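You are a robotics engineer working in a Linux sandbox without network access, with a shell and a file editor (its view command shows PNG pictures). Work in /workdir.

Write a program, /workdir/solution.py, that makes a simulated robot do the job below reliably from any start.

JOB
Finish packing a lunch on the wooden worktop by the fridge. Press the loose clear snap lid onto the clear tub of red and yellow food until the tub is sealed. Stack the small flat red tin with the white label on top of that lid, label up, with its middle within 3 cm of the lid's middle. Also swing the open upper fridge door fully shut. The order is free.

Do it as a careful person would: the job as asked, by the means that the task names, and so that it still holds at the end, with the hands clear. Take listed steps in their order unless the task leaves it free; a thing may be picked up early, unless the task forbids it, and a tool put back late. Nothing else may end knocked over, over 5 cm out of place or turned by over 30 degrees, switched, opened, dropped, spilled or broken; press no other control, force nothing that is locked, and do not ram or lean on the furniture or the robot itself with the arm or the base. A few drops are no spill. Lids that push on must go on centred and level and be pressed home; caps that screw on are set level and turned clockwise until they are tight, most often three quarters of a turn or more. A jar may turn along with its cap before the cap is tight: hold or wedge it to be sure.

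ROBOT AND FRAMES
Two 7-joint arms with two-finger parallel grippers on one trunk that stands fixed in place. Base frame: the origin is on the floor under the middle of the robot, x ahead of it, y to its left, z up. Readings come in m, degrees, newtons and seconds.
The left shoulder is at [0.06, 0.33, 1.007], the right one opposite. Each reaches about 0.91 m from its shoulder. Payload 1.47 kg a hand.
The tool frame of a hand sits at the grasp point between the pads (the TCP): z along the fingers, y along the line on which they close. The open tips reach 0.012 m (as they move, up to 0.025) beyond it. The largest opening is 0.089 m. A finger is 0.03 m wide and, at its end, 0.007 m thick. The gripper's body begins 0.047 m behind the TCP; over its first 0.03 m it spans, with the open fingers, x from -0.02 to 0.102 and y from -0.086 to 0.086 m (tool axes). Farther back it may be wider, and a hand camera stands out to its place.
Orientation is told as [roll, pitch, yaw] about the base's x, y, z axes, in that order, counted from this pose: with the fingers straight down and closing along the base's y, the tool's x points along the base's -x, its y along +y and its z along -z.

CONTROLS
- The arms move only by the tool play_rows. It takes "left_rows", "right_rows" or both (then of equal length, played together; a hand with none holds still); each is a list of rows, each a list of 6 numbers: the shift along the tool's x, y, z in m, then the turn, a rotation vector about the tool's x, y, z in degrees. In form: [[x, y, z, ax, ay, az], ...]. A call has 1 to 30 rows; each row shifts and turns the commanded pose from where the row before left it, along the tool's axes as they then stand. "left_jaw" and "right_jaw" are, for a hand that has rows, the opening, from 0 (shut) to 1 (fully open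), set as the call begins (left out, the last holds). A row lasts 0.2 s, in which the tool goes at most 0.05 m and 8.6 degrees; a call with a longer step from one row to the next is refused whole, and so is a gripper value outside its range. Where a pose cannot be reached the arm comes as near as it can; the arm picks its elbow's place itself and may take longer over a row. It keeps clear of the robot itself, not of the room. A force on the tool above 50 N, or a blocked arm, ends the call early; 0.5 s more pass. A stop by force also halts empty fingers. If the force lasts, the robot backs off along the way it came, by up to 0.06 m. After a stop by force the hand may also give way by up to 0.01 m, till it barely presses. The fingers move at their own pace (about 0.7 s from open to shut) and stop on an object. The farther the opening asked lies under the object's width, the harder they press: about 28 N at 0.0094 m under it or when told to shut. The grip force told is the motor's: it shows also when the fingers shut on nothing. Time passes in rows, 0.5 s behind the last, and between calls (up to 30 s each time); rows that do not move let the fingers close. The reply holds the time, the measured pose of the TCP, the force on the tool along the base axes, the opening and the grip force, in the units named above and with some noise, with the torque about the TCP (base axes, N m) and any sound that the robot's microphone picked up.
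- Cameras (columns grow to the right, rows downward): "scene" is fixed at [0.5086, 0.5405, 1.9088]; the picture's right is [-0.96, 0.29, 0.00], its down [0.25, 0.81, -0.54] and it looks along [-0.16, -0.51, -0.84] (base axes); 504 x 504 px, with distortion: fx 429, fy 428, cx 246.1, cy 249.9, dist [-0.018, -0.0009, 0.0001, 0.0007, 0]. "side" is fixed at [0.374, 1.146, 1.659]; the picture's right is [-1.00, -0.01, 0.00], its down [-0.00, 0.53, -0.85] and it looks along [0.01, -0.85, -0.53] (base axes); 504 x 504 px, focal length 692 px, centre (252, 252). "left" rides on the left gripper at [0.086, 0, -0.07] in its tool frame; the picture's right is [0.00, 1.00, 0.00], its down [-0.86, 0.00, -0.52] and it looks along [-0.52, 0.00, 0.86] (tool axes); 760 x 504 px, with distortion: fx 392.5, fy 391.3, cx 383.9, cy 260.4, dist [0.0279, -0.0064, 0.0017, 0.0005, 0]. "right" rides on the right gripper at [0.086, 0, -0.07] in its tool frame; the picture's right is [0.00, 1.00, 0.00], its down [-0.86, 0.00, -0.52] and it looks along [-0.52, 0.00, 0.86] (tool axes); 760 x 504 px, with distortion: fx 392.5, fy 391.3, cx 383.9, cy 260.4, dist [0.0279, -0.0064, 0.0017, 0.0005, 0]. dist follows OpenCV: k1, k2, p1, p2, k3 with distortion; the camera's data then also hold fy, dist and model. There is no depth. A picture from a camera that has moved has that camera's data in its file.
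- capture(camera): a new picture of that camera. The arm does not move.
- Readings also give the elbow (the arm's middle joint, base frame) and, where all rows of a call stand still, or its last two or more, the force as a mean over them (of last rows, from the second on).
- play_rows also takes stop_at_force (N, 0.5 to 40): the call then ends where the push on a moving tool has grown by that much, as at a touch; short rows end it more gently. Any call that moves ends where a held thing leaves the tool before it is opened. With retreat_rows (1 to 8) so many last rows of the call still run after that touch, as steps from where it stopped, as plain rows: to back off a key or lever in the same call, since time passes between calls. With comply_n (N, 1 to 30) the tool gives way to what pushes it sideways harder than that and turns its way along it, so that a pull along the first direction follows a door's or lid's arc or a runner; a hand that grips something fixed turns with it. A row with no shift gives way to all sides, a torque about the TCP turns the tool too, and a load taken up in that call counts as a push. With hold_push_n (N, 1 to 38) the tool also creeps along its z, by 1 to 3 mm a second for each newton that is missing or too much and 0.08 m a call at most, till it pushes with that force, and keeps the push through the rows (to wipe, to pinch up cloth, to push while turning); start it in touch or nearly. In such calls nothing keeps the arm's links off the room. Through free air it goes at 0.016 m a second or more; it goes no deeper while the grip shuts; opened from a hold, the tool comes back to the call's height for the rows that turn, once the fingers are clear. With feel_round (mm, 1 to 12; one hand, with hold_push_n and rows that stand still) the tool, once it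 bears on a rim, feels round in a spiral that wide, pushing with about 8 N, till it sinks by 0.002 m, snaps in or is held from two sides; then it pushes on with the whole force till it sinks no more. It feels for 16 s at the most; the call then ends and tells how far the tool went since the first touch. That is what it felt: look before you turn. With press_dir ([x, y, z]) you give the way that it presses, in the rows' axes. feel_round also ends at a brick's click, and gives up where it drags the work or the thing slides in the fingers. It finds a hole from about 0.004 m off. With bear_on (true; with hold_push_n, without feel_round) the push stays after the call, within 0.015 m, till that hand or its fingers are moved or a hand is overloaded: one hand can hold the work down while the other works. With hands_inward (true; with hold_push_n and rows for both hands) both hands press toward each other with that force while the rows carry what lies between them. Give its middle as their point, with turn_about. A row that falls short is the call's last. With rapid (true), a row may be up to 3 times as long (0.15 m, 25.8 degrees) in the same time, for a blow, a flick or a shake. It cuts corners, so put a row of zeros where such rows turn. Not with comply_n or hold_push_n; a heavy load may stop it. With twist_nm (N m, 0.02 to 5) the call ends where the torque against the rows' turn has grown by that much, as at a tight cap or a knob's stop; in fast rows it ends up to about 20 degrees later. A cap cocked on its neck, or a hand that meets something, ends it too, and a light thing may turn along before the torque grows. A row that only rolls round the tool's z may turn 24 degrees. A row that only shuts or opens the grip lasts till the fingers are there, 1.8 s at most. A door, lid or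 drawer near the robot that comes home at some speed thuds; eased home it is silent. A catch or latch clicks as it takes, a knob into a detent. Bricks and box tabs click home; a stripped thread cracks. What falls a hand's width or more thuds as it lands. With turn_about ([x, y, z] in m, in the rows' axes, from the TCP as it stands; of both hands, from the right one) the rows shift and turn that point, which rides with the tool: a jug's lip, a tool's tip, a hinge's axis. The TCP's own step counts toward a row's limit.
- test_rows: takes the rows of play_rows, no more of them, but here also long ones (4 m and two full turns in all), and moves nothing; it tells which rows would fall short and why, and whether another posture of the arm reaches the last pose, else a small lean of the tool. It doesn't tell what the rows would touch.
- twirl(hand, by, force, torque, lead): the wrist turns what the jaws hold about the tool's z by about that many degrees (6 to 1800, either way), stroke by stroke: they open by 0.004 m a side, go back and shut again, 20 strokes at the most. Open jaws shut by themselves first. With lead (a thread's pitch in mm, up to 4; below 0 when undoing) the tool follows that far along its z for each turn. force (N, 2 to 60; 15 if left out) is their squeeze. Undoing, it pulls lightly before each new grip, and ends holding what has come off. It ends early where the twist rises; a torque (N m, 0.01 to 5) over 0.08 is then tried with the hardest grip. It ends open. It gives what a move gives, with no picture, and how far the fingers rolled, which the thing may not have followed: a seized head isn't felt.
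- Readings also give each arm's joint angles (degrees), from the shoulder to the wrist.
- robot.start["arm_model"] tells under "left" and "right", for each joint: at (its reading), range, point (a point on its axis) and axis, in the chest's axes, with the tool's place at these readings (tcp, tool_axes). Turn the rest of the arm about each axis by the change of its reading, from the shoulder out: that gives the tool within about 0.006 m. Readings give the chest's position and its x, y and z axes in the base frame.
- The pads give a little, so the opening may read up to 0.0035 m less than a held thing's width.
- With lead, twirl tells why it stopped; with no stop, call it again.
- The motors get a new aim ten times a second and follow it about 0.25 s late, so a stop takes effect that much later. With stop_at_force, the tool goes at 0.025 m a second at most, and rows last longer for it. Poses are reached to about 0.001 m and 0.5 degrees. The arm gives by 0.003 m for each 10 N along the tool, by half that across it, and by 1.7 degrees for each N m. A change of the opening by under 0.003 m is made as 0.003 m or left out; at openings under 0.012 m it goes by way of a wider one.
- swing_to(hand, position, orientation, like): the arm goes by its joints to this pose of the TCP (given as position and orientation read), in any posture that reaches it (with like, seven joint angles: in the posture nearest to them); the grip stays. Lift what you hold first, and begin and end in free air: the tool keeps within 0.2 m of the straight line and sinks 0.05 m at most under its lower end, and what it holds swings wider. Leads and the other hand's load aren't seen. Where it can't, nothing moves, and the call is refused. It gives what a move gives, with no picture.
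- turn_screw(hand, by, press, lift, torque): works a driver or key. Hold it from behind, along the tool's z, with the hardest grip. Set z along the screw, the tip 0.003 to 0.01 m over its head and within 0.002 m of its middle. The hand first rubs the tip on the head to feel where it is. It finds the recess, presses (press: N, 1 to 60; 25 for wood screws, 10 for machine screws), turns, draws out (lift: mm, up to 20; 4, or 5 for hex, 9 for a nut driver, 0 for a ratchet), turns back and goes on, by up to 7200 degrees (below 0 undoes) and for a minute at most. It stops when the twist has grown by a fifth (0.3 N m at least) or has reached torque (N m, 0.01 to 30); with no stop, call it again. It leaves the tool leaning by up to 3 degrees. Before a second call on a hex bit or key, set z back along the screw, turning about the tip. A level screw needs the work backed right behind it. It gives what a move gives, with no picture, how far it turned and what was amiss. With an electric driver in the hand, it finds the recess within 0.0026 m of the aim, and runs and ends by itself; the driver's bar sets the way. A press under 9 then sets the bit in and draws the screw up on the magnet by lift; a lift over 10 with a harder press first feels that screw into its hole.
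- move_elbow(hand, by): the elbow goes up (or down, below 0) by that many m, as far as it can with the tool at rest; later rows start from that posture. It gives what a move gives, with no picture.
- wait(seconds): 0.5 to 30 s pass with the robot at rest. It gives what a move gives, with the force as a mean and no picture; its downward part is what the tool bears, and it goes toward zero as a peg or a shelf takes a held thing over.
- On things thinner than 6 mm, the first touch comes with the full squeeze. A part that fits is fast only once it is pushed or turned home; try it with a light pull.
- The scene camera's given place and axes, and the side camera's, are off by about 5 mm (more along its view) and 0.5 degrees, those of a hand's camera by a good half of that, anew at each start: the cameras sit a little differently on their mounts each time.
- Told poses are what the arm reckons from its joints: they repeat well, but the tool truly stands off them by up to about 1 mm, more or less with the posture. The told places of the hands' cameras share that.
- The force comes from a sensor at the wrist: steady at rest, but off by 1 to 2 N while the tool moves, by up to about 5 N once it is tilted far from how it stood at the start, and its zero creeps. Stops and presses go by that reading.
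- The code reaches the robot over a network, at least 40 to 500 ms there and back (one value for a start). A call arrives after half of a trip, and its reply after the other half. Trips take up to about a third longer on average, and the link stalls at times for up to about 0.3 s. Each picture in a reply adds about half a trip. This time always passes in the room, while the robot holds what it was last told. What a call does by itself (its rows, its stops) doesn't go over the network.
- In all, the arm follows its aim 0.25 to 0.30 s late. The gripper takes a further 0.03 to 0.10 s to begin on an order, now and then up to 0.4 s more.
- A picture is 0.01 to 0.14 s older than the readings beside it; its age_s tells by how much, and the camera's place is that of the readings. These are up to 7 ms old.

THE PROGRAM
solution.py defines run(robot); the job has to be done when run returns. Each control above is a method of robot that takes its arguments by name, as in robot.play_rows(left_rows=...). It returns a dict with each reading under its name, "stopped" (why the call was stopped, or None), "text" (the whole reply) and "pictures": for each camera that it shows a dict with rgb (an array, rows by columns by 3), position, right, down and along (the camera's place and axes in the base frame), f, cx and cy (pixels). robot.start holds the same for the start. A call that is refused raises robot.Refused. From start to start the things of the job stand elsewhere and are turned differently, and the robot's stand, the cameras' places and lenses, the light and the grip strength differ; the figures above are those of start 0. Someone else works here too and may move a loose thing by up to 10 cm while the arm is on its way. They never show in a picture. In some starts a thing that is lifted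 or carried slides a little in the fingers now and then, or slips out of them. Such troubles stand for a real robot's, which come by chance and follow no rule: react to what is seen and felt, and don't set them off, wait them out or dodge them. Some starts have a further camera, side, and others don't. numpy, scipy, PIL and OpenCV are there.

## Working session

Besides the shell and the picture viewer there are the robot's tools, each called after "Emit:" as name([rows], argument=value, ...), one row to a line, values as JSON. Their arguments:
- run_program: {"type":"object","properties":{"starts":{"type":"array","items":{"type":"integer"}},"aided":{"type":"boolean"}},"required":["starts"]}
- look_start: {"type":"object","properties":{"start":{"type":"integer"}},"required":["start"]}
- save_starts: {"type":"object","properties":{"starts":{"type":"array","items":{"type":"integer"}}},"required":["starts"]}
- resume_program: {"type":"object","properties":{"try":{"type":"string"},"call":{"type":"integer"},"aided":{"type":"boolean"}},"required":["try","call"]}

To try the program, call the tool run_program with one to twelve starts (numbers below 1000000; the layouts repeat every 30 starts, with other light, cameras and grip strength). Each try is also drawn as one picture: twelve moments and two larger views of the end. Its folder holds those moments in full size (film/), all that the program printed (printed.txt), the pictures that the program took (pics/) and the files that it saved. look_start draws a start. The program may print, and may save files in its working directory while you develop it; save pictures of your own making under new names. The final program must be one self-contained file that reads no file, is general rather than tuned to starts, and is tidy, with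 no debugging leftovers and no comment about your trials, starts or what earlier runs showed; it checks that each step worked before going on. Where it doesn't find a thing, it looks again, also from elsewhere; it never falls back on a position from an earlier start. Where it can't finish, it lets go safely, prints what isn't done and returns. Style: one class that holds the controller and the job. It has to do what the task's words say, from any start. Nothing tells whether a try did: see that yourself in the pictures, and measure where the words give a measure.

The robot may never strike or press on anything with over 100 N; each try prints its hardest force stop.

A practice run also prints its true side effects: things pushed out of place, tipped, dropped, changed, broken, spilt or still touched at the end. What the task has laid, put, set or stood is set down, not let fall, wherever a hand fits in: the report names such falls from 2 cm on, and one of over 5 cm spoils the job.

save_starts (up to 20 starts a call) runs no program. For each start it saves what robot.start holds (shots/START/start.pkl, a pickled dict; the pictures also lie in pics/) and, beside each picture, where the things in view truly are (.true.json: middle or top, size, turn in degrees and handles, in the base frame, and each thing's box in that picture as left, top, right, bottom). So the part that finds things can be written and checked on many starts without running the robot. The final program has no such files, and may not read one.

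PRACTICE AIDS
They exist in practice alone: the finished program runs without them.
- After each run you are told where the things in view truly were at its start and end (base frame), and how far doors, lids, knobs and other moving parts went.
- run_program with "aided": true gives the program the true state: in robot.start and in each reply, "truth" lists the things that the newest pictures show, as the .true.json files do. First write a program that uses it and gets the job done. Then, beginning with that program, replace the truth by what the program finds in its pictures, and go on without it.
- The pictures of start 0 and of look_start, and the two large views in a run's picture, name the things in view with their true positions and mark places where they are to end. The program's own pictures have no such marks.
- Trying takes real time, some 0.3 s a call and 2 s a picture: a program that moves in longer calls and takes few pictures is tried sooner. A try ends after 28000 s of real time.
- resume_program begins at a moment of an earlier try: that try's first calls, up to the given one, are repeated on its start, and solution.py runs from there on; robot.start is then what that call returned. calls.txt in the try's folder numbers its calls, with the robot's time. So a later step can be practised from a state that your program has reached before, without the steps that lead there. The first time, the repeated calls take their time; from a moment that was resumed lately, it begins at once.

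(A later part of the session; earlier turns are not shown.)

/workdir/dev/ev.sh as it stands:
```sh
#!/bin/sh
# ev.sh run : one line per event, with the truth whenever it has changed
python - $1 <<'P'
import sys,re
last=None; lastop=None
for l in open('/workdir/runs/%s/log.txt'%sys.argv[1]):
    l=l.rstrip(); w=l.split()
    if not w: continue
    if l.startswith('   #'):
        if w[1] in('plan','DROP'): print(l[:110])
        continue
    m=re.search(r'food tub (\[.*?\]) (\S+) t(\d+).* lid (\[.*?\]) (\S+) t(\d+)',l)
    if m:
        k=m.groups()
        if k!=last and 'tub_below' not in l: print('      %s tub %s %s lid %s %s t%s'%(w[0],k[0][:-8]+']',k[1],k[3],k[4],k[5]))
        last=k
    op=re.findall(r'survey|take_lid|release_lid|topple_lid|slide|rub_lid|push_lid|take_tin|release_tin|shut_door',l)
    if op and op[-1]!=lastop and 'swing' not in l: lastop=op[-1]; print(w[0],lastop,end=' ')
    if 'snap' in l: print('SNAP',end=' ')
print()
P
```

Emit:
run_program(starts=[337,339,346,352,356,363,348,357], aided=true)

```text
start 337: the program ran to its end; ended at 163 s after 94 calls; force stops 0; side effects: none; picture: runs/063_start337/film.png
truly, at the start (base frame, m): fridge door middle [0.669, -0.622, 1.262], turned to 35.0 degrees (shut 0.0, open 112.0); food tub middle [0.453, 0.199, 0.927], turned -53.0 degrees; tea tin middle [0.602, 0.094, 0.913], turned -101.0 degrees; lid middle [0.332, 0.332, 0.905], turned 45.0 degrees
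truly, at the end (base frame, m): fridge door middle [0.669, -0.622, 1.262], turned to 35.0 degrees (shut 0.0, open 112.0); food tub middle [0.452, 0.198, 0.927], turned -53.0 degrees; tea tin middle [0.602, 0.094, 0.913], turned -101.0 degrees; lid middle [0.452, 0.198, 0.952], turned 128.0 degrees; bin bag roll middle [0.63, 0.36, 0.922], turned 135.0 degrees; caddy lid middle [0.757, 0.218, 0.968], turned 45.0 degrees; tea bag caddy middle [0.757, 0.218, 0.931], turned 45.0 degrees
truly, parts that move: fridge door turns from 0 (shut) to 112 (open) degrees: 35 at the start, 35 to 35 on the way, 35 at the end
fake [  5. -74.]
follow True [-2.  3.] 0
True

start 339: the program ran to its end; ended at 154 s after 95 calls; force stops 0; side effects: none; picture: runs/063_start339/film.png
truly, at the start (base frame, m): fridge door middle [0.669, -0.622, 1.262], turned to 35.0 degrees (shut 0.0, open 112.0); food tub middle [0.477, 0.204, 0.927], turned 112.0 degrees; tea tin middle [0.608, 0.008, 0.913], turned 163.0 degrees; lid middle [0.332, 0.332, 0.905], turned 45.0 degrees
truly, at the end (base frame, m): fridge door middle [0.669, -0.622, 1.262], turned to 35.0 degrees (shut 0.0, open 112.0); food tub middle [0.477, 0.204, 0.927], turned 112.0 degrees; tea tin middle [0.608, 0.008, 0.913], turned 163.0 degrees; lid middle [0.477, 0.204, 0.952], turned 111.0 degrees; bin bag roll middle [0.619, 0.308, 0.922], turned 135.0 degrees; caddy lid middle [0.746, 0.166, 0.968], turned 45.0 degrees; tea bag caddy middle [0.746, 0.166, 0.931], turned 45.0 degrees
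truly, parts that move: fridge door turns from 0 (shut) to 112 (open) degrees: 35 at the start, 35 to 35 on the way, 35 at the end; warming drawer knob turns from 0 (shut) to 80 (open) degrees: -0 at the start, -0 to -0 on the way, -0 at the end; minute timer knob turns from 0 (shut) to 300 (open) degrees: 0 at the start, 0 to 0 on the way, 0 at the end
fake [-67. -15.]
follow True [-1.  1.] 0
True

start 346: the program ran to its end; ended at 216 s after 120 calls; force stops 0; side effects: none; picture: runs/063_start346/film.png
truly, at the start (base frame, m): fridge door middle [0.669, -0.622, 1.262], turned to 35.0 degrees (shut 0.0, open 112.0); food tub middle [0.491, 0.269, 0.927], turned -145.0 degrees; tea tin middle [0.663, 0.156, 0.913], turned 157.0 degrees; lid middle [0.332, 0.332, 0.905], turned 45.0 degrees; caddy lid middle [0.726, 0.25, 0.968], turned 45.0 degrees; bin bag roll middle [0.598, 0.392, 0.922], turned 135.0 degrees
truly, at the end (base frame, m): fridge door middle [0.669, -0.622, 1.262], turned to 35.0 degrees (shut 0.0, open 112.0); food tub middle [0.452, 0.215, 0.927], turned -145.0 degrees; tea tin middle [0.663, 0.156, 0.913], turned 157.0 degrees; lid middle [0.452, 0.215, 0.952], turned 36.0 degrees; bin bag roll middle [0.598, 0.392, 0.922], turned 135.0 degrees; caddy lid middle [0.726, 0.25, 0.968], turned 45.0 degrees; tea bag caddy middle [0.726, 0.25, 0.931], turned 45.0 degrees; utensil unit top drawer middle [0.505, 0.346, 0.767], slid to 0.0 (shut 0.0, open 0.384)
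truly, parts that move: fridge door turns from 0 (shut) to 112 (open) degrees: 35 at the start, 35 to 35 on the way, 35 at the end; utensil unit top drawer slides from 0 (shut) to 384 (open) mm: 0 at the start, 0 to 0 on the way, 0 at the end; minute timer knob turns from 0 (shut) to 300 (open) degrees: 0 at the start, 0 to 0 on the way, 0 at the end; utensil unit middle drawer slides from 0 (shut) to 384 (open) mm: 0 at the start, 0 to 0 on the way, 0 at the end; warming drawer knob turns from 0 (shut) to 80 (open) degrees: -0 at the start, -0 to -0 on the way, -0 at the end; grill knob turns from 0 (shut) to 160 (open) degrees: -0 at the start, -0 to -0 on the way, -0 at the end
fake [61. 42.]
Setback (seal): the fingers met something beside the lid
True

start 352: the program ran to its end; ended at 162 s after 103 calls; force stops 0; side effects: none; picture: runs/063_start352/film.png
truly, at the start (base frame, m): fridge door middle [0.669, -0.622, 1.262], turned to 35.0 degrees (shut 0.0, open 112.0); food tub middle [0.519, 0.283, 0.927], turned 129.0 degrees; tea tin middle [0.604, 0.08, 0.913], turned 16.0 degrees; lid middle [0.332, 0.332, 0.905], turned 45.0 degrees
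truly, at the end (base frame, m): fridge door middle [0.669, -0.622, 1.262], turned to 35.0 degrees (shut 0.0, open 112.0); food tub middle [0.525, 0.281, 0.927], turned 129.0 degrees; tea tin middle [0.604, 0.08, 0.913], turned 16.0 degrees; lid middle [0.525, 0.281, 0.952], turned -50.0 degrees; bin bag roll middle [0.616, 0.374, 0.922], turned 135.0 degrees; caddy lid middle [0.743, 0.232, 0.968], turned 45.0 degrees; tea bag caddy middle [0.743, 0.232, 0.931], turned 45.0 degrees; utensil unit top drawer middle [0.505, 0.346, 0.767], slid to 0.0 (shut 0.0, open 0.384); minute timer knob middle [0.493, 0.674, 0.889], turned to 0.0 degrees (shut 0.0, open 300.0)
truly, parts that move: fridge door turns from 0 (shut) to 112 (open) degrees: 35 at the start, 35 to 35 on the way, 35 at the end; utensil unit top drawer slides from 0 (shut) to 384 (open) mm: 0 at the start, 0 to 0 on the way, 0 at the end; minute timer knob turns from 0 (shut) to 300 (open) degrees: 0 at the start, 0 to 0 on the way, 0 at the end; utensil unit middle drawer slides from 0 (shut) to 384 (open) mm: 0 at the start, 0 to 0 on the way, 0 at the end; warming drawer knob turns from 0 (shut) to 80 (open) degrees: -0 at the start, -0 to -0 on the way, -0 at the end
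fake [ 11. -89.]
follow True [-15. -13.] 0
follow True [ 0. -1.] 3
True

start 356: the program ran to its end; ended at 167 s after 93 calls; force stops 0; side effects: none; picture: runs/063_start356/film.png
truly, at the start (base frame, m): fridge door middle [0.669, -0.622, 1.262], turned to 35.0 degrees (shut 0.0, open 112.0); food tub middle [0.421, 0.189, 0.927], turned 44.0 degrees; tea tin middle [0.593, 0.095, 0.913], turned -113.0 degrees; lid middle [0.332, 0.332, 0.905], turned 45.0 degrees; bin bag roll middle [0.607, 0.296, 0.922], turned 135.0 degrees; caddy lid middle [0.734, 0.154, 0.968], turned 45.0 degrees; tea bag caddy middle [0.734, 0.154, 0.931], turned 45.0 degrees
truly, at the end (base frame, m): fridge door middle [0.669, -0.622, 1.262], turned to 35.0 degrees (shut 0.0, open 112.0); food tub middle [0.436, 0.177, 0.927], turned 45.0 degrees; tea tin middle [0.593, 0.095, 0.913], turned -113.0 degrees; lid middle [0.436, 0.177, 0.952], turned 45.0 degrees; bin bag roll middle [0.607, 0.296, 0.922], turned 135.0 degrees; caddy lid middle [0.734, 0.154, 0.968], turned 45.0 degrees; utensil unit top drawer middle [0.505, 0.346, 0.767], slid to 0.0 (shut 0.0, open 0.384); tea bag caddy middle [0.734, 0.154, 0.931], turned 45.0 degrees
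truly, parts that move: fridge door turns from 0 (shut) to 112 (open) degrees: 35 at the start, 35 to 35 on the way, 35 at the end; utensil unit top drawer slides from 0 (shut) to 384 (open) mm: 0 at the start, 0 to 0 on the way, 0 at the end; minute timer knob turns from 0 (shut) to 300 (open) degrees: 0 at the start, 0 to 0 on the way, 0 at the end; contact grill dial turns from 0 (shut) to 160 (open) degrees: 0 at the start, 0 to 0 on the way, 0 at the end; warming drawer knob turns from 0 (shut) to 80 (open) degrees: -0 at the start, -0 to -0 on the way, -0 at the end; utensil unit middle drawer slides from 0 (shut) to 384 (open) mm: 0 at the start, 0 to 0 on the way, 0 at the end
fake [ 35. -36.]
follow True [-6. -3.] -3
True

start 363: the program ran to its end; ended at 436 s after 221 calls; force stops 0; side effects: none; picture: runs/063_start363/film.png
truly, at the start (base frame, m): fridge door middle [0.634, -0.587, 1.262], turned to 35.0 degrees (shut 0.0, open 112.0); food tub middle [0.473, 0.319, 0.927], turned -136.0 degrees; tea tin middle [0.588, 0.229, 0.913], turned 178.0 degrees; lid middle [0.297, 0.368, 0.905], turned 45.0 degrees; caddy lid middle [0.697, 0.279, 0.968], turned 45.0 degrees; bin bag roll middle [0.569, 0.421, 0.922], turned 135.0 degrees; tea bag caddy middle [0.697, 0.279, 0.931], turned 45.0 degrees
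truly, at the end (base frame, m): fridge door middle [0.634, -0.587, 1.262], turned to 35.0 degrees (shut 0.0, open 112.0); food tub middle [0.474, 0.309, 0.927], turned -134.0 degrees; tea tin middle [0.588, 0.229, 0.913], turned 178.0 degrees; lid middle [0.474, 0.309, 0.952], turned 46.0 degrees; bin bag roll middle [0.569, 0.421, 0.922], turned 135.0 degrees; caddy lid middle [0.697, 0.279, 0.968], turned 45.0 degrees; tea bag caddy middle [0.697, 0.279, 0.931], turned 45.0 degrees; utensil unit top drawer middle [0.469, 0.381, 0.767], slid to 0.0 (shut 0.0, open 0.384); contact grill dial middle [0.67, 0.66, 0.934], turned to 0.0 degrees (shut 0.0, open 160.0); minute timer knob middle [0.457, 0.709, 0.889], turned to 0.0 degrees (shut 0.0, open 300.0)
truly, parts that move: fridge door turns from 0 (shut) to 112 (open) degrees: 35 at the start, 35 to 35 on the way, 35 at the end; utensil unit top drawer slides from 0 (shut) to 384 (open) mm: 0 at the start, 0 to 0 on the way, 0 at the end; minute timer knob turns from 0 (shut) to 300 (open) degrees: 0 at the start, 0 to 0 on the way, 0 at the end; contact grill dial turns from 0 (shut) to 160 (open) degrees: 0 at the start, 0 to 0 on the way, 0 at the end; warming drawer knob turns from 0 (shut) to 80 (open) degrees: -0 at the start, -0 to -0 on the way, -0 at the end; utensil unit middle drawer slides from 0 (shut) to 384 (open) mm: 0 at the start, 0 to 0 on the way, 0 at the end
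fake [ 23. -48.]
follow True [ 7. -6.] -0
Setback (seal): the lid did not go on
True

start 348: the program ran to its end; ended at 152 s after 89 calls; force stops 0; side effects: none; picture: runs/063_start348/film.png
truly, at the start (base frame, m): fridge door middle [0.669, -0.622, 1.262], turned to 35.0 degrees (shut 0.0, open 112.0); food tub middle [0.525, 0.176, 0.927], turned 16.0 degrees; tea tin middle [0.573, -0.005, 0.913], turned -156.0 degrees; lid middle [0.332, 0.332, 0.905], turned 45.0 degrees; caddy lid middle [0.742, 0.162, 0.968], turned 45.0 degrees; bin bag roll middle [0.615, 0.303, 0.922], turned 135.0 degrees
truly, at the end (base frame, m): fridge door middle [0.669, -0.622, 1.262], turned to 35.0 degrees (shut 0.0, open 112.0); food tub middle [0.53, 0.169, 0.927], turned 16.0 degrees; tea tin middle [0.573, -0.005, 0.913], turned -156.0 degrees; lid middle [0.53, 0.169, 0.952], turned 16.0 degrees; bin bag roll middle [0.615, 0.303, 0.922], turned 135.0 degrees; caddy lid middle [0.742, 0.162, 0.968], turned 45.0 degrees; tea bag caddy middle [0.742, 0.162, 0.931], turned 45.0 degrees; utensil unit top drawer middle [0.505, 0.346, 0.767], slid to 0.0 (shut 0.0, open 0.384)
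truly, parts that move: fridge door turns from 0 (shut) to 112 (open) degrees: 35 at the start, 35 to 35 on the way, 35 at the end; utensil unit top drawer slides from 0 (shut) to 384 (open) mm: 0 at the start, 0 to 0 on the way, 0 at the end; minute timer knob turns from 0 (shut) to 300 (open) degrees: 0 at the start, 0 to 0 on the way, 0 at the end; contact grill dial turns from 0 (shut) to 160 (open) degrees: 0 at the start, 0 to 0 on the way, 0 at the end; utensil unit middle drawer slides from 0 (shut) to 384 (open) mm: 0 at the start, 0 to 0 on the way, 0 at the end; contact grill lid turns from 0 (shut) to 98 (open) degrees: -0 at the start, -0 to -0 on the way, -0 at the end
fake [-40.  33.]
follow True [-7. -3.] 0
True

start 357: the program ran to its end; ended at 604 s after 332 calls; force stops 0; side effects: food tub was pushed out of place; picture: runs/063_start357/film.png
truly, at the start (base frame, m): fridge door middle [0.669, -0.693, 1.262], turned to 35.0 degrees (shut 0.0, open 112.0); food tub middle [0.494, 0.119, 0.927], turned -104.0 degrees; tea tin middle [0.622, 0.019, 0.913], turned -127.0 degrees; lid middle [0.332, 0.262, 0.905], turned 45.0 degrees; bin bag roll middle [0.625, 0.242, 0.922], turned 135.0 degrees; caddy lid middle [0.752, 0.101, 0.968], turned 45.0 degrees; tea bag caddy middle [0.752, 0.101, 0.931], turned 45.0 degrees
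truly, at the end (base frame, m): fridge door middle [0.669, -0.693, 1.262], turned to 35.0 degrees (shut 0.0, open 112.0); food tub middle [0.491, 0.055, 0.927], turned -101.0 degrees; tea tin middle [0.622, 0.019, 0.913], turned -127.0 degrees; lid middle [0.491, 0.055, 0.952], turned 78.0 degrees; bin bag roll middle [0.625, 0.242, 0.922], turned 135.0 degrees; caddy lid middle [0.752, 0.101, 0.968], turned 45.0 degrees; tea bag caddy middle [0.752, 0.101, 0.931], turned 45.0 degrees; utensil unit top drawer middle [0.505, 0.275, 0.767], slid to 0.0 (shut 0.0, open 0.384)
truly, parts that move: fridge door turns from 0 (shut) to 112 (open) degrees: 35 at the start, 35 to 35 on the way, 35 at the end; utensil unit top drawer slides from 0 (shut) to 384 (open) mm: 0 at the start, 0 to 0 on the way, 0 at the end; minute timer knob turns from 0 (shut) to 300 (open) degrees: 0 at the start, 0 to 0 on the way, 0 at the end; utensil unit middle drawer slides from 0 (shut) to 384 (open) mm: 0 at the start, 0 to 0 on the way, 0 at the end; warming drawer knob turns from 0 (shut) to 80 (open) degrees: -0 at the start, -0 to -0 on the way, -0 at the end; contact grill dial turns from 0 (shut) to 160 (open) degrees: 0 at the start, 0 to 0 on the way, 0 at the end; contact grill lid turns from 0 (shut) to 98 (open) degrees: -0 at the start, -0 to -0 on the way, -0 at the end
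fake [50.  4.]
follow True [ 9. 12.] -1
Setback (seal): the lid was not caught between the hands
Setback (seal): the lid was not caught between the hands
Setback (seal): the lid did not go on
True
```

```bash
cd /workdir; for s in 357 363 356 348 346; do echo == $s; dev/ev.sh 063_start$s | cut -c1-170; done
```

```text
== 357
      1 tub [0.494, 0.119] -104.0 lid [0.332, 0.262, 0.905] 45.0 t0
6 survey    # plan half 0.062 psi 135>164 [0.545  0.1234 0.9488] [ -0.  -0. 180.] [-11.  35. -90.]
36 take_lid       52 tub [0.494, 0.119] -104.0 lid [0.545, 0.124, 0.962] 75.0 t0
      61 tub [0.494, 0.119] -104.0 lid [0.503, 0.133, 0.963] 76.0 t0
65 release_lid       74 tub [0.494, 0.119] -104.0 lid [0.503, 0.134, 0.957] 77.0 t4
   # plan half 0.09 psi 76>74 [0.3858 0.2647 0.9   ] [-0. -0.  0.] [-3. -0. 90.]
92 take_lid 97 release_lid 105 survey       108 tub [0.496, 0.122] -104.0 lid [0.503, 0.134, 0.957] 76.0 t4
126 rub_lid 132 push_lid       147 tub [0.493, 0.091] -103.0 lid [0.501, 0.104, 0.957] 78.0 t4
   # plan half 0.09 psi 78>57 [0.4085 0.2615 0.9   ] [-0. -0.  0.] [-3. -0. 90.]
167 take_lid 172 release_lid 178 survey       182 tub [0.494, 0.091] -103.0 lid [0.501, 0.105, 0.957] 78.0 t3
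200 rub_lid 206 push_lid       220 tub [0.488, 0.057] -101.0 lid [0.496, 0.072, 0.957] 80.0 t4
   # plan half 0.09 psi 79>16 [0.3912 0.2246 0.9   ] [-0. -0.  0.] [-19.  -0.  90.]
238 take_lid 256 release_lid 261 survey       264 tub [0.489, 0.058] -101.0 lid [0.392, 0.222, 0.905] 17.0 t0
   # plan half 0.09 psi 17>79 [0.4891 0.058  0.9488] [-0. -0.  0.] [-19.  -0.  90.]
289 take_lid       305 tub [0.489, 0.058] -101.0 lid [0.487, 0.056, 0.965] 78.0 t1
309 release_lid       316 tub [0.489, 0.058] -101.0 lid [0.487, 0.057, 0.956] 78.0 t2
326 rub_lid 327 push_lid SNAP 
== 363
      1 tub [0.473, 0.319] -136.0 lid [0.297, 0.368, 0.905] 45.0 t0
6 survey    # plan half 0.062 psi 135>132 [0.4969 0.2712 0.9488] [-0. -0.  0.] [ -3.  22. -90.]
38 take_lid       53 tub [0.473, 0.319] -136.0 lid [0.497, 0.271, 0.962] 42.0 t0
      62 tub [0.473, 0.319] -136.0 lid [0.481, 0.313, 0.963] 44.0 t0
66 release_lid       75 tub [0.473, 0.319] -136.0 lid [0.479, 0.314, 0.955] 44.0 t4
84 rub_lid 90 push_lid       105 tub [0.469, 0.313] -135.0 lid [0.478, 0.307, 0.955] 46.0 t4
   # plan half 0.062 psi 135>119 [0.3206 0.3947 0.9   ] [-0. -0.  0.] [ -3.  35. -90.]
121 take_lid 136 release_lid 144 survey       148 tub [0.474, 0.308] -134.0 lid [0.319, 0.396, 0.905] 28.0 t0
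   # plan half 0.062 psi 118>136 [0.475  0.3085 0.9488] [-0. -0.  0.] [-3. 35. 90.]
178 take_lid       192 tub [0.474, 0.308] -134.0 lid [0.475, 0.309, 0.963] 46.0 t0
196 release_lid       206 tub [0.473, 0.31] -134.0 lid [0.473, 0.31, 0.953] 46.0 t0
215 rub_lid 216 push_lid SNAP 
== 356
      1 tub [0.421, 0.189] 44.0 lid [0.332, 0.332, 0.905] 45.0 t0
6 survey    # plan half 0.09 psi 45>45 [0.4576 0.1533 0.9488] [-0. -0.  0.] [-3. -0. 90.]
36 take_lid       51 tub [0.421, 0.189] 44.0 lid [0.456, 0.153, 0.963] 44.0 t0
      60 tub [0.421, 0.189] 44.0 lid [0.414, 0.185, 0.963] 41.0 t0
64 release_lid       72 tub [0.422, 0.19] 44.0 lid [0.415, 0.186, 0.958] 41.0 t2
82 rub_lid 88 push_lid SNAP 
== 348
      1 tub [0.525, 0.176] 16.0 lid [0.332, 0.332, 0.905] 45.0 t0
5 survey    # plan half 0.09 psi 45>14 [0.4862 0.2081 0.9488] [-0. -0.  0.] [ -3. -10.  90.]
35 take_lid       49 tub [0.525, 0.176] 16.0 lid [0.485, 0.209, 0.964] 14.0 t1
      58 tub [0.525, 0.176] 16.0 lid [0.516, 0.173, 0.964] 16.0 t0
62 release_lid       69 tub [0.525, 0.176] 16.0 lid [0.516, 0.173, 0.956] 16.0 t3
79 rub_lid 83 push_lid SNAP 
== 346
      1 tub [0.491, 0.269] -145.0 lid [0.332, 0.332, 0.905] 45.0 t0
7 survey    # plan half 0.062 psi 135>122 [0.5522 0.3108 0.9488] [-0. -0.  0.] [-3. 35. 90.]
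37 take_lid 39 release_lid 44 survey       48 tub [0.451, 0.216] -145.0 lid [0.332, 0.332, 0.905] 45.0 t0
   # plan half 0.09 psi 45>36 [0.4501 0.2156 0.9488] [ -0.  -0. 180.] [ -3.  -0. -90.]
77 take_lid       91 tub [0.451, 0.216] -145.0 lid [0.449, 0.215, 0.963] 35.0 t1
95 release_lid       104 tub [0.451, 0.216] -145.0 lid [0.449, 0.214, 0.956] 35.0 t2
114 rub_lid 115 push_lid SNAP 
```

```bash
cd /workdir && wc -l src/*.py && cat src/f_lid.py
```

```text
  212 src/a_head.py
  294 src/b_arm.py
   70 src/c_cam.py
  193 src/d_see.py
  202 src/e_look.py
  339 src/f_lid.py
  140 src/g_tin.py
 1450 total

    # ------------------------------------------------------------- the lid

    @staticmethod
    def beside_lid(hand, lean, camera):
        """A hand's pose with its fingertips on the middle of the lid's side, counted from there."""
        pose = tool_pose([0, 0, 0, *lean, camera])
        tips = apply(pose, fingertips(LID_JAWS[hand]))
        rise = 0.002 - tips[:, 2].min()
        low = tips[tips[:, 2] + rise < 0.008]
        outward = SIDE[hand] * low[:, 0]
        touch = low[outward < outward.min() + 0.0005].mean(0)
        return shift(-touch[0], -touch[1], rise) @ pose

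    def rate_carry(self, start, end, half, ways=LID_WAYS):
        """The best hold for taking the lid from one pose to another, and its merit.

        The poses' x axes point from the right hand to the left, `half` away.
        """
        carry = [raised(start), start, start, raised(start), *between(raised(start), raised(end), 8), end, end, raised(end)]
        apart = np.zeros(len(carry))
        apart[[0, 1, -2, -1]] = 0.007
        things = self.obstacles(without=("worktop", "lid", "tub"))
        tub = self.obstacles(only="tub")
        beside_tub = [not is_high(pose) for pose in carry]
        choices = {}
        for hand in HANDS:
            holds = np.array([self.beside_lid(hand, *way) for way in ways[hand]])
            sides = np.array([pose @ shift(SIDE[hand] * (half + gap)) for pose, gap in zip(carry, apart)])
            paths = sides[None] @ holds[:, None]
            postures, able = self.postures(hand, paths)
            if not able.any():
                return None, -np.inf
            body = self.body(hand, postures[able], LID_JAWS[hand])
            gap = np.min([self.room_gap(body, things), self.own_gap(hand, body) + 0.01,
                          np.where(beside_tub, self.room_gap(body, tub), 1),
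                          self.room_gap(body[:, :, :-FINGER_SPHERES], self.obstacles(only="worktop"))], axis=0).min(1)
            usable = list(itertools.compress(ways[hand], able))
            effort = np.abs([lean for lean, _ in usable]) @ ([8e-4, 0] if hand == "left" else [0.5e-4, 2e-4])
            choices[hand] = usable, holds[able], body, gap, effort
        (*_, body_l, gap_l, effort_l), (*_, body_r, gap_r, effort_r) = choices.values()
        gap = np.minimum(self.body_gap(body_l[:, None], body_r[None]).min(2) + 0.008, np.minimum.outer(gap_l, gap_r))
        merit = np.where(gap > 0, np.minimum(gap, 0.015) - np.add.outer(effort_l, effort_r), -np.inf)
        best = dict(zip(HANDS, np.unravel_index(merit.argmax(), merit.shape)))
        plan = dict(start=start, at=start, end=end, half=half, quarter=turn("z", 90 * (half < SIZE["lid"][0] / 2)),
                    ways={hand: [choices[hand][0][best[hand]]] for hand in HANDS},
                    holds={hand: choices[hand][1][best[hand]] for hand in HANDS})
        return plan, merit.max()

    def plan_carry(self, lid, end):
        """The best way to carry the lid between two poses, by its ends or by its sides."""
        best = None, -np.inf
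        for quarter, flip in itertools.product(range(4), (0, 180)):
            first, last = lid @ turn("z", 90 * quarter), end @ turn("z", 90 * quarter + flip)
            if all(abs(wrap(yaw_of(pose) - 70)) < 100 for pose in (first, last)):
                plan, merit = self.rate_carry(first, last, SIZE["lid"][quarter % 2] / 2)
                merit -= 2e-5 * abs(wrap(yaw_of(last) - yaw_of(first)))
                best = best_of([best, (plan, merit)])
        return best

    def crowding(self, name, pose):
        """How many spots of a thing, lying at a pose, would be off the worktop or close to another thing."""
        x, y, _ = np.array(SIZE[name]) / 2 - 0.005
        spots = apply(pose, np.mgrid[-x:x:7j, -y:y:5j, 0.005:0.005:1j].reshape(3, -1).T)
        gaps = self.room_gap(np.insert(spots, 3, 0.02, axis=1)[:, None], self.obstacles(without=("worktop", name)), 0)
        return np.sum(~self.over_worktop(spots) | (gaps < 0))

    def free_places(self):
        """Poses at which the lid would lie free on the worktop, from its noted one outward."""
        lid = self.things["lid"]
        places = [self.worktop @ flat(*numbers)
                  for numbers in self.random.uniform([-0.13, -0.2, 0, 0], [0.1, 0.24, 0, 180], (1000, 4))]
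        places.sort(key=lambda place: np.linalg.norm(place[:2, 3] - lid[:2, 3]))
        return (place for place in places if not self.crowding("lid", place))

    def plan_stopover(self):
        """The best carry to a free place nearby from which the tub is well within reach, and its merit."""
        lid, seat = self.things["lid"], self.things["tub"] @ shift(z=SEAT_HEIGHT)
        best = None, -np.inf
        for place in itertools.islice(self.free_places(), 60):
            plan, merit = self.plan_carry(lid, place)
            if merit > best[1]:
                best = best_of([best, (plan, min(merit, self.plan_carry(place, seat)[1]))])
            if best[1] > 0.007:
                break
        return best

    def place_to_set_down(self, plan):
        """Where the held lid is to go once the tub has been moved: back, to a free place or, if none is in reach, after it."""
        if self.crowding("lid", self.things["lid"]):
            for place in itertools.chain(self.free_places(), [self.things["tub"] @ shift(z=SEAT_HEIGHT)]):
                end = place @ plan["quarter"]
                end = end @ turn("z", 180 * (end[:2, 0] @ plan["at"][:2, 0] < 0))
                if self.rate_carry(plan["at"], end, plan["half"], plan["ways"])[1] > -np.inf:
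                    return end
        return plan["start"]

    def plan_slide(self, name, can_take):
        """The shortest slide that brings a thing to a free pose from which it can be taken."""
        thing = self.things[name]
        for offset in itertools.starmap(shift, NEARBY[1:]):
            crowding = [self.crowding(name, pose) for pose in between(thing, offset @ thing, 5)]
            if not crowding[-1] and max(crowding) <= self.crowding(name, thing) and can_take(offset @ thing):
                return offset
        raise Setback(f"no way was found to get at the {name}")

    def lid_hands(self, plan, poses, apart=0.0):
        """Both hands' poses for the lid's poses."""
        return {hand: [pose @ shift(SIDE[hand] * (plan["half"] + apart)) @ plan["holds"][hand] for pose in poses]
                for hand in HANDS}

    def squeeze(self):
        """How hard the hands press toward each other."""
        line = self.pose("left")[:3, 3] - self.pose("right")[:3, 3]
        return (self.force("left") - self.force("right")) @ line / np.linalg.norm(line) / 2

    def move_lid(self, plan, goal, squeeze=SQUEEZE, stride=0.012):
        """Takes the held lid a short way, making up what the squeeze lacks and turning the fork to bear evenly."""
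        poses = between(plan["at"], goal, 2)
        due = {hand: pose for hand, (pose,) in self.lid_hands(plan, [plan["at"]]).items()}
        errors = {hand: (self.pose(hand) - due[hand])[:3, 3] @ plan["at"][:3, 0] for hand in HANDS}
        slack = errors["right"] - errors["left"]
        if abs(slack) > 0.006 or self.squeeze() - plan["idle"] < 1.5:
            raise Setback("the lid slipped out")
        roll = step_between(due["left"], self.pose("left"))[5] - TWIST_GIVE * self.state["left_wrist_torque"][2]
        paths = self.lid_hands(plan, poses, GIVE * (self.squeeze() - plan["idle"] - squeeze))
        paths["left"] = [pose @ turn("z", roll) for pose in paths["left"]]
        paths["right"] = [shift(*(slack * lid[:3, 0])) @ pose for lid, pose in zip(poses, paths["right"])]
        if self.move(paths, stride=stride, rest=2):
            raise Setback("the lid met something on its way")
        plan["at"] = goal

    def take_lid(self, plan):
        """Brings the fingertips down on both sides of the lid and squeezes it between them."""
        start = plan["start"]
        stopped = (self.feel_way(self.lid_hands(plan, [start @ shift(z=0.02)], 0.007))
                   or self.feel_way(self.lid_hands(plan, [start], 0.007)))
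        if stopped and is_high(start):      # the tub's rim stands out beside a lid that lies askew
            plan["holds"] = {hand: shift(z=0.0035 * (hand in stopped)) @ hold for hand, hold in plan["holds"].items()}
            stopped = self.feel_way(self.lid_hands(plan, [start], 0.007))
        if stopped:
            raise Setback("the fingers met something beside the lid")
        plan["idle"] = self.squeeze()
        self.move(self.lid_hands(plan, [start], 0.002), stride=0.003)
        still = [[0.0] * 6] * 10
        self.call("play_rows", left_rows=still, right_rows=still, hands_inward=True, hold_push_n=SQUEEZE)
        self.call("wait", seconds=0.5)
        # The fork's fingers tell where the lid now lies along the line of the squeeze.
        pushed = (np.linalg.inv(start) @ self.pose("left"))[0, 3] - plan["holds"]["left"][0, 3] - plan["half"]
        span = (np.linalg.inv(start) @ (self.pose("left") - self.pose("right")))[0, 3]
        span -= (plan["holds"]["left"] - plan["holds"]["right"])[0, 3]
        if self.squeeze() - plan["idle"] < SQUEEZE / 2 or abs(span - 2 * plan["half"]) > 0.007:
            raise Setback("the lid was not caught between the hands")
        plan["start"] = plan["at"] = start @ shift(pushed)
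        plan["holds"] = {hand: np.linalg.inv(plan["at"] @ shift(SIDE[hand] * plan["half"])) @ self.pose(hand)
                         for hand in HANDS}

    def bring_lid_over(self, plan, place):
        """Raises the held lid, carries it level and lowers it to just above a place.

        The squeeze is eased on the way down, so that the lid will not spring aside when it is let go.
        """
        lifted, over = raised(plan["at"]), raised(place)
        count = max(np.linalg.norm(over[:2, 3] - lifted[:2, 3]) / 0.04, abs(wrap(yaw_of(over) - yaw_of(lifted))) / 9)
        for pose in between(plan["at"], lifted, 2) + between(lifted, over, int(count) + 1):
            self.move_lid(plan, pose)
        for height, share in ((0.022, 0.7), (0.009, 0.5)):
            self.move_lid(plan, shift(z=height) @ place, share * SQUEEZE, stride=0.008)

    def release_lid(self, plan):
        """Takes any weight off the lid, parts the hands and raises them."""
        for _ in range(4):
            if max(self.force(hand)[2] for hand in HANDS) < 3:
                break
            self.move({hand: [shift(z=0.0015) @ self.pose(hand)] for hand in HANDS}, rest=2)
        line = np.r_[heading(yaw_of(plan["at"])), 0]
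        apart = 0.006 + GIVE * max(self.squeeze(), 0)
        self.move({hand: [shift(*(SIDE[hand] * apart * line)) @ self.pose(hand)] for hand in HANDS}, stride=0.003)
        self.move({hand: [shift(z=0.05) @ self.pose(hand)] for hand in HANDS}, stride=0.015)

    def tub_below(self, pictures):
        """Whether pictures show the tub right under the lid; if not, its place is noted."""
        moved = self.food_shift(pictures)
        if not moved.any() or not self.doubt("tub"):
            return True
        self.things.update(self.refine(dict(tub=shift(*moved) @ self.things["tub"]), pictures)[0])
        return False

    def carry_lid(self, plan):
        """Carries out a plan; if the tub has gone from under the lid, the lid is set down elsewhere."""
        self.park("right")
        for hand, (ready,) in self.lid_hands(plan, [raised(plan["start"])], 0.007).items():
            self.set_jaw(hand, LID_JAWS[hand])
            if not self.travel(hand, ready):
                raise Setback(f"the {hand} hand cannot get to the lid")
        self.expect("lid", self.glance(*HANDS))
        self.lid_handled = True
        try:
            self.take_lid(plan)
            end = plan["end"]
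            self.bring_lid_over(plan, end)
            for _ in range(3):
                if not is_high(end) or self.tub_below(self.glance(*HANDS)):
                    break
                end = self.place_to_set_down(plan)
                self.bring_lid_over(plan, end)
            self.move_lid(plan, shift(z=0.0005) @ end, SQUEEZE / 2, stride=0.002)
            self.note(lid=end @ plan["quarter"])
        finally:
            self.release_lid(plan)
        self.park("right")

    def point_at(self, spot, sides, leans=(0,)):
        """Holds the shut left fingertips 0.05 over a spot, in the first of these ways that the arm can.

        `sides` are those of the camera; `leans` are those of the wrist toward the shoulder.
        """
        back = self.arms["left"]["point"][1, :2] - spot[:2]
        poses = [tool_pose([*(spot + 0.05 * UP), *(lean * back / np.linalg.norm(back)), side]) @ shift(z=-tip_reach(0))
                 for lean in leans for side in sides]
        self.set_jaw("left", 0)
        if not self.travel("left", *poses):
            raise Setback("the left hand cannot get to its work")

    def tip_height(self):
        return apply(self.pose("left"), [0, 0, tip_reach(0)])[2]

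    def stand_back(self):
        """Raises the left hand from a thing that it has pushed, and looks where everything now is."""
        self.move({"left": [shift(z=0.08) @ self.pose("left")]}, stride=0.015)
        self.survey()

    def slide(self, name, can_take):
        """Drags a thing that the hands cannot get at to a free place, with the fingertips on its top."""
        offset, top = self.plan_slide(name, can_take), self.top_of(name)
        self.point_at(top, yaw_of(self.things[name]) + np.array([90, 270, 0, 180]), leans=(0, 8, 16, 24))
        if self.lower("left", 0, 0.06) and self.tip_height() < top[2] + 0.012:
            pose = self.pose("left")
            self.move({"left": [pose] * 6 + [offset @ pose]}, stride=0.003, hold_push_n=3, press_dir=(-pose[2, :3]).tolist())
        self.stand_back()

    def topple_lid(self):
        """Pushes a leaning lid off what bears it, by its high edge, the fingertips passing just over that thing."""
        lid = self.things["lid"]
        side = np.degrees(np.arctan2(lid[1, 2], lid[0, 2]))
        downhill = np.r_[heading(side), 0]
        reach = np.abs(downhill @ lid[:3, :2]) @ SIZE["lid"][:2] / 2 + 0.02
        way = np.linspace(lid[:3, 3] - reach * downhill, lid[:3, 3] + 0.01 * downhill, 10)
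        way[:, 2] = WORKTOP_HEIGHT
        height = max(SIZE[name][2] if self.room_gap(np.insert(way, 3, 0.02, axis=1), self.obstacles(only=name), 0) < 0
                     else SIZE["lid"][2] for name in self.things)
        self.point_at(way[0] + (height + 0.003) * UP, (side + 90, side - 90))
        if not self.lower("left", 0, 0.05):
            self.move({"left": [shift(*(way[-1] - way[0])) @ self.pose("left")]}, stride=0.004, stop_at_force=6)
        self.stand_back()

    def felt_lid_level(self):
        """How high the lid's lower edge is, while the left fingertips lie on the lid."""
        return self.tip_height() - SIZE["lid"][2]

    def rub_lid(self):
        """Slides the lid round under the fingertips, ever wider, until it has sunk into its seat."""
        middle = self.pose("left")
        radii = (0, 0.0025, 0.004, 0.0055, 0.007, 0.0085, 0.01)
        for inner, outer in zip(radii, radii[1:]):
            middle[2, 3] = self.pose("left")[2, 3]
            lap = [shift(*(radius * heading(30 * k))) @ middle for k, radius in enumerate(np.linspace(inner, outer, 13))]
            self.move({"left": lap[1:]}, hold_push_n=3, rest=2)
            if self.felt_lid_level() < WORKTOP_HEIGHT + SEAT_HEIGHT + 0.0005:
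                return

    def push_lid(self, idle):
        """Pushes ever harder till the lid snaps, giving way to sideways forces, then eases off the same way."""
        pushed = np.zeros(3)
        for _ in range(16):
            force = self.force("left") - idle
            if "snap" in self.heard or force[2] > PRESS - 1:
                break
            step = GIVE * np.r_[0.75 * force[:2], -1.1 * min(PRESS - force[2], 9)]
            pushed += step
            if self.move({"left": [shift(*step) @ self.pose("left")]}, rest=2):
                break
        self.move({"left": [shift(*-pushed) @ self.pose("left")]}, stride=0.004)

    def aim_at_lid(self):
        """Holds the left fingertips over the lid's middle; tells whether the lid lies fair on the tub."""
        self.measure("lid")
        self.point_at(self.top_of("lid"), yaw_of(self.things["lid"]) + np.array([0, 180, 90, 270]))
        pictures = self.glance("left")
        self.expect("lid", pictures)
        return self.tub_below(pictures)

    def press_lid(self):
        """Seats the lid on the tub's rim and presses it home; tells whether it snapped on."""
        idle, self.heard = self.force("left"), ""
        touched = self.lower("left", 0.035, 0.025)
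        if touched:
            self.rub_lid()
            self.things["lid"][2, 3] = self.felt_lid_level() + 0.0005
            self.push_lid(idle)
        self.move({"left": [shift(z=0.05) @ self.pose("left")]}, stride=0.01)
        if not touched:
            raise Setback("the lid was not under the finger")
        return "snap" in self.heard

    def plan_to_tub(self):
        """The next carry for the lid: onto the tub, or to a better place first; None if there is none."""
        self.measure("lid", "tub")
        plan, merit = self.plan_carry(self.things["lid"], self.things["tub"] @ shift(z=SEAT_HEIGHT))
        if merit < 0:
            plan, merit = best_of([(plan, merit), self.plan_stopover()])
        return plan if merit > -np.inf else None

    def put_lid_on(self):
        for _ in range(6):
            if self.covered():
                return
            if "lid" in self.things and not is_level(self.things["lid"]):
                self.topple_lid()
            elif plan := self.plan_to_tub():
                self.carry_lid(plan)
            else:
                self.slide("lid", lambda lid: self.plan_carry(lid, lid)[1] > 0)
        if not self.covered():
            raise Setback("the lid did not get onto the tub")

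    def seal_tub(self):
        """Lays the lid on and presses it home; a lid that lies askew is taken off for another try."""
        if self.covered():      # the tub has not been measured since, so any sign counts
            self.doubted.pop("tub", None)
        self.put_lid_on()
        if self.aim_at_lid():
            if self.press_lid():
                return
            self.measure("lid")
        plan, merit = self.plan_stopover()
        if merit > -np.inf:
            self.carry_lid(plan)
        raise Setback("the lid did not go on")
```

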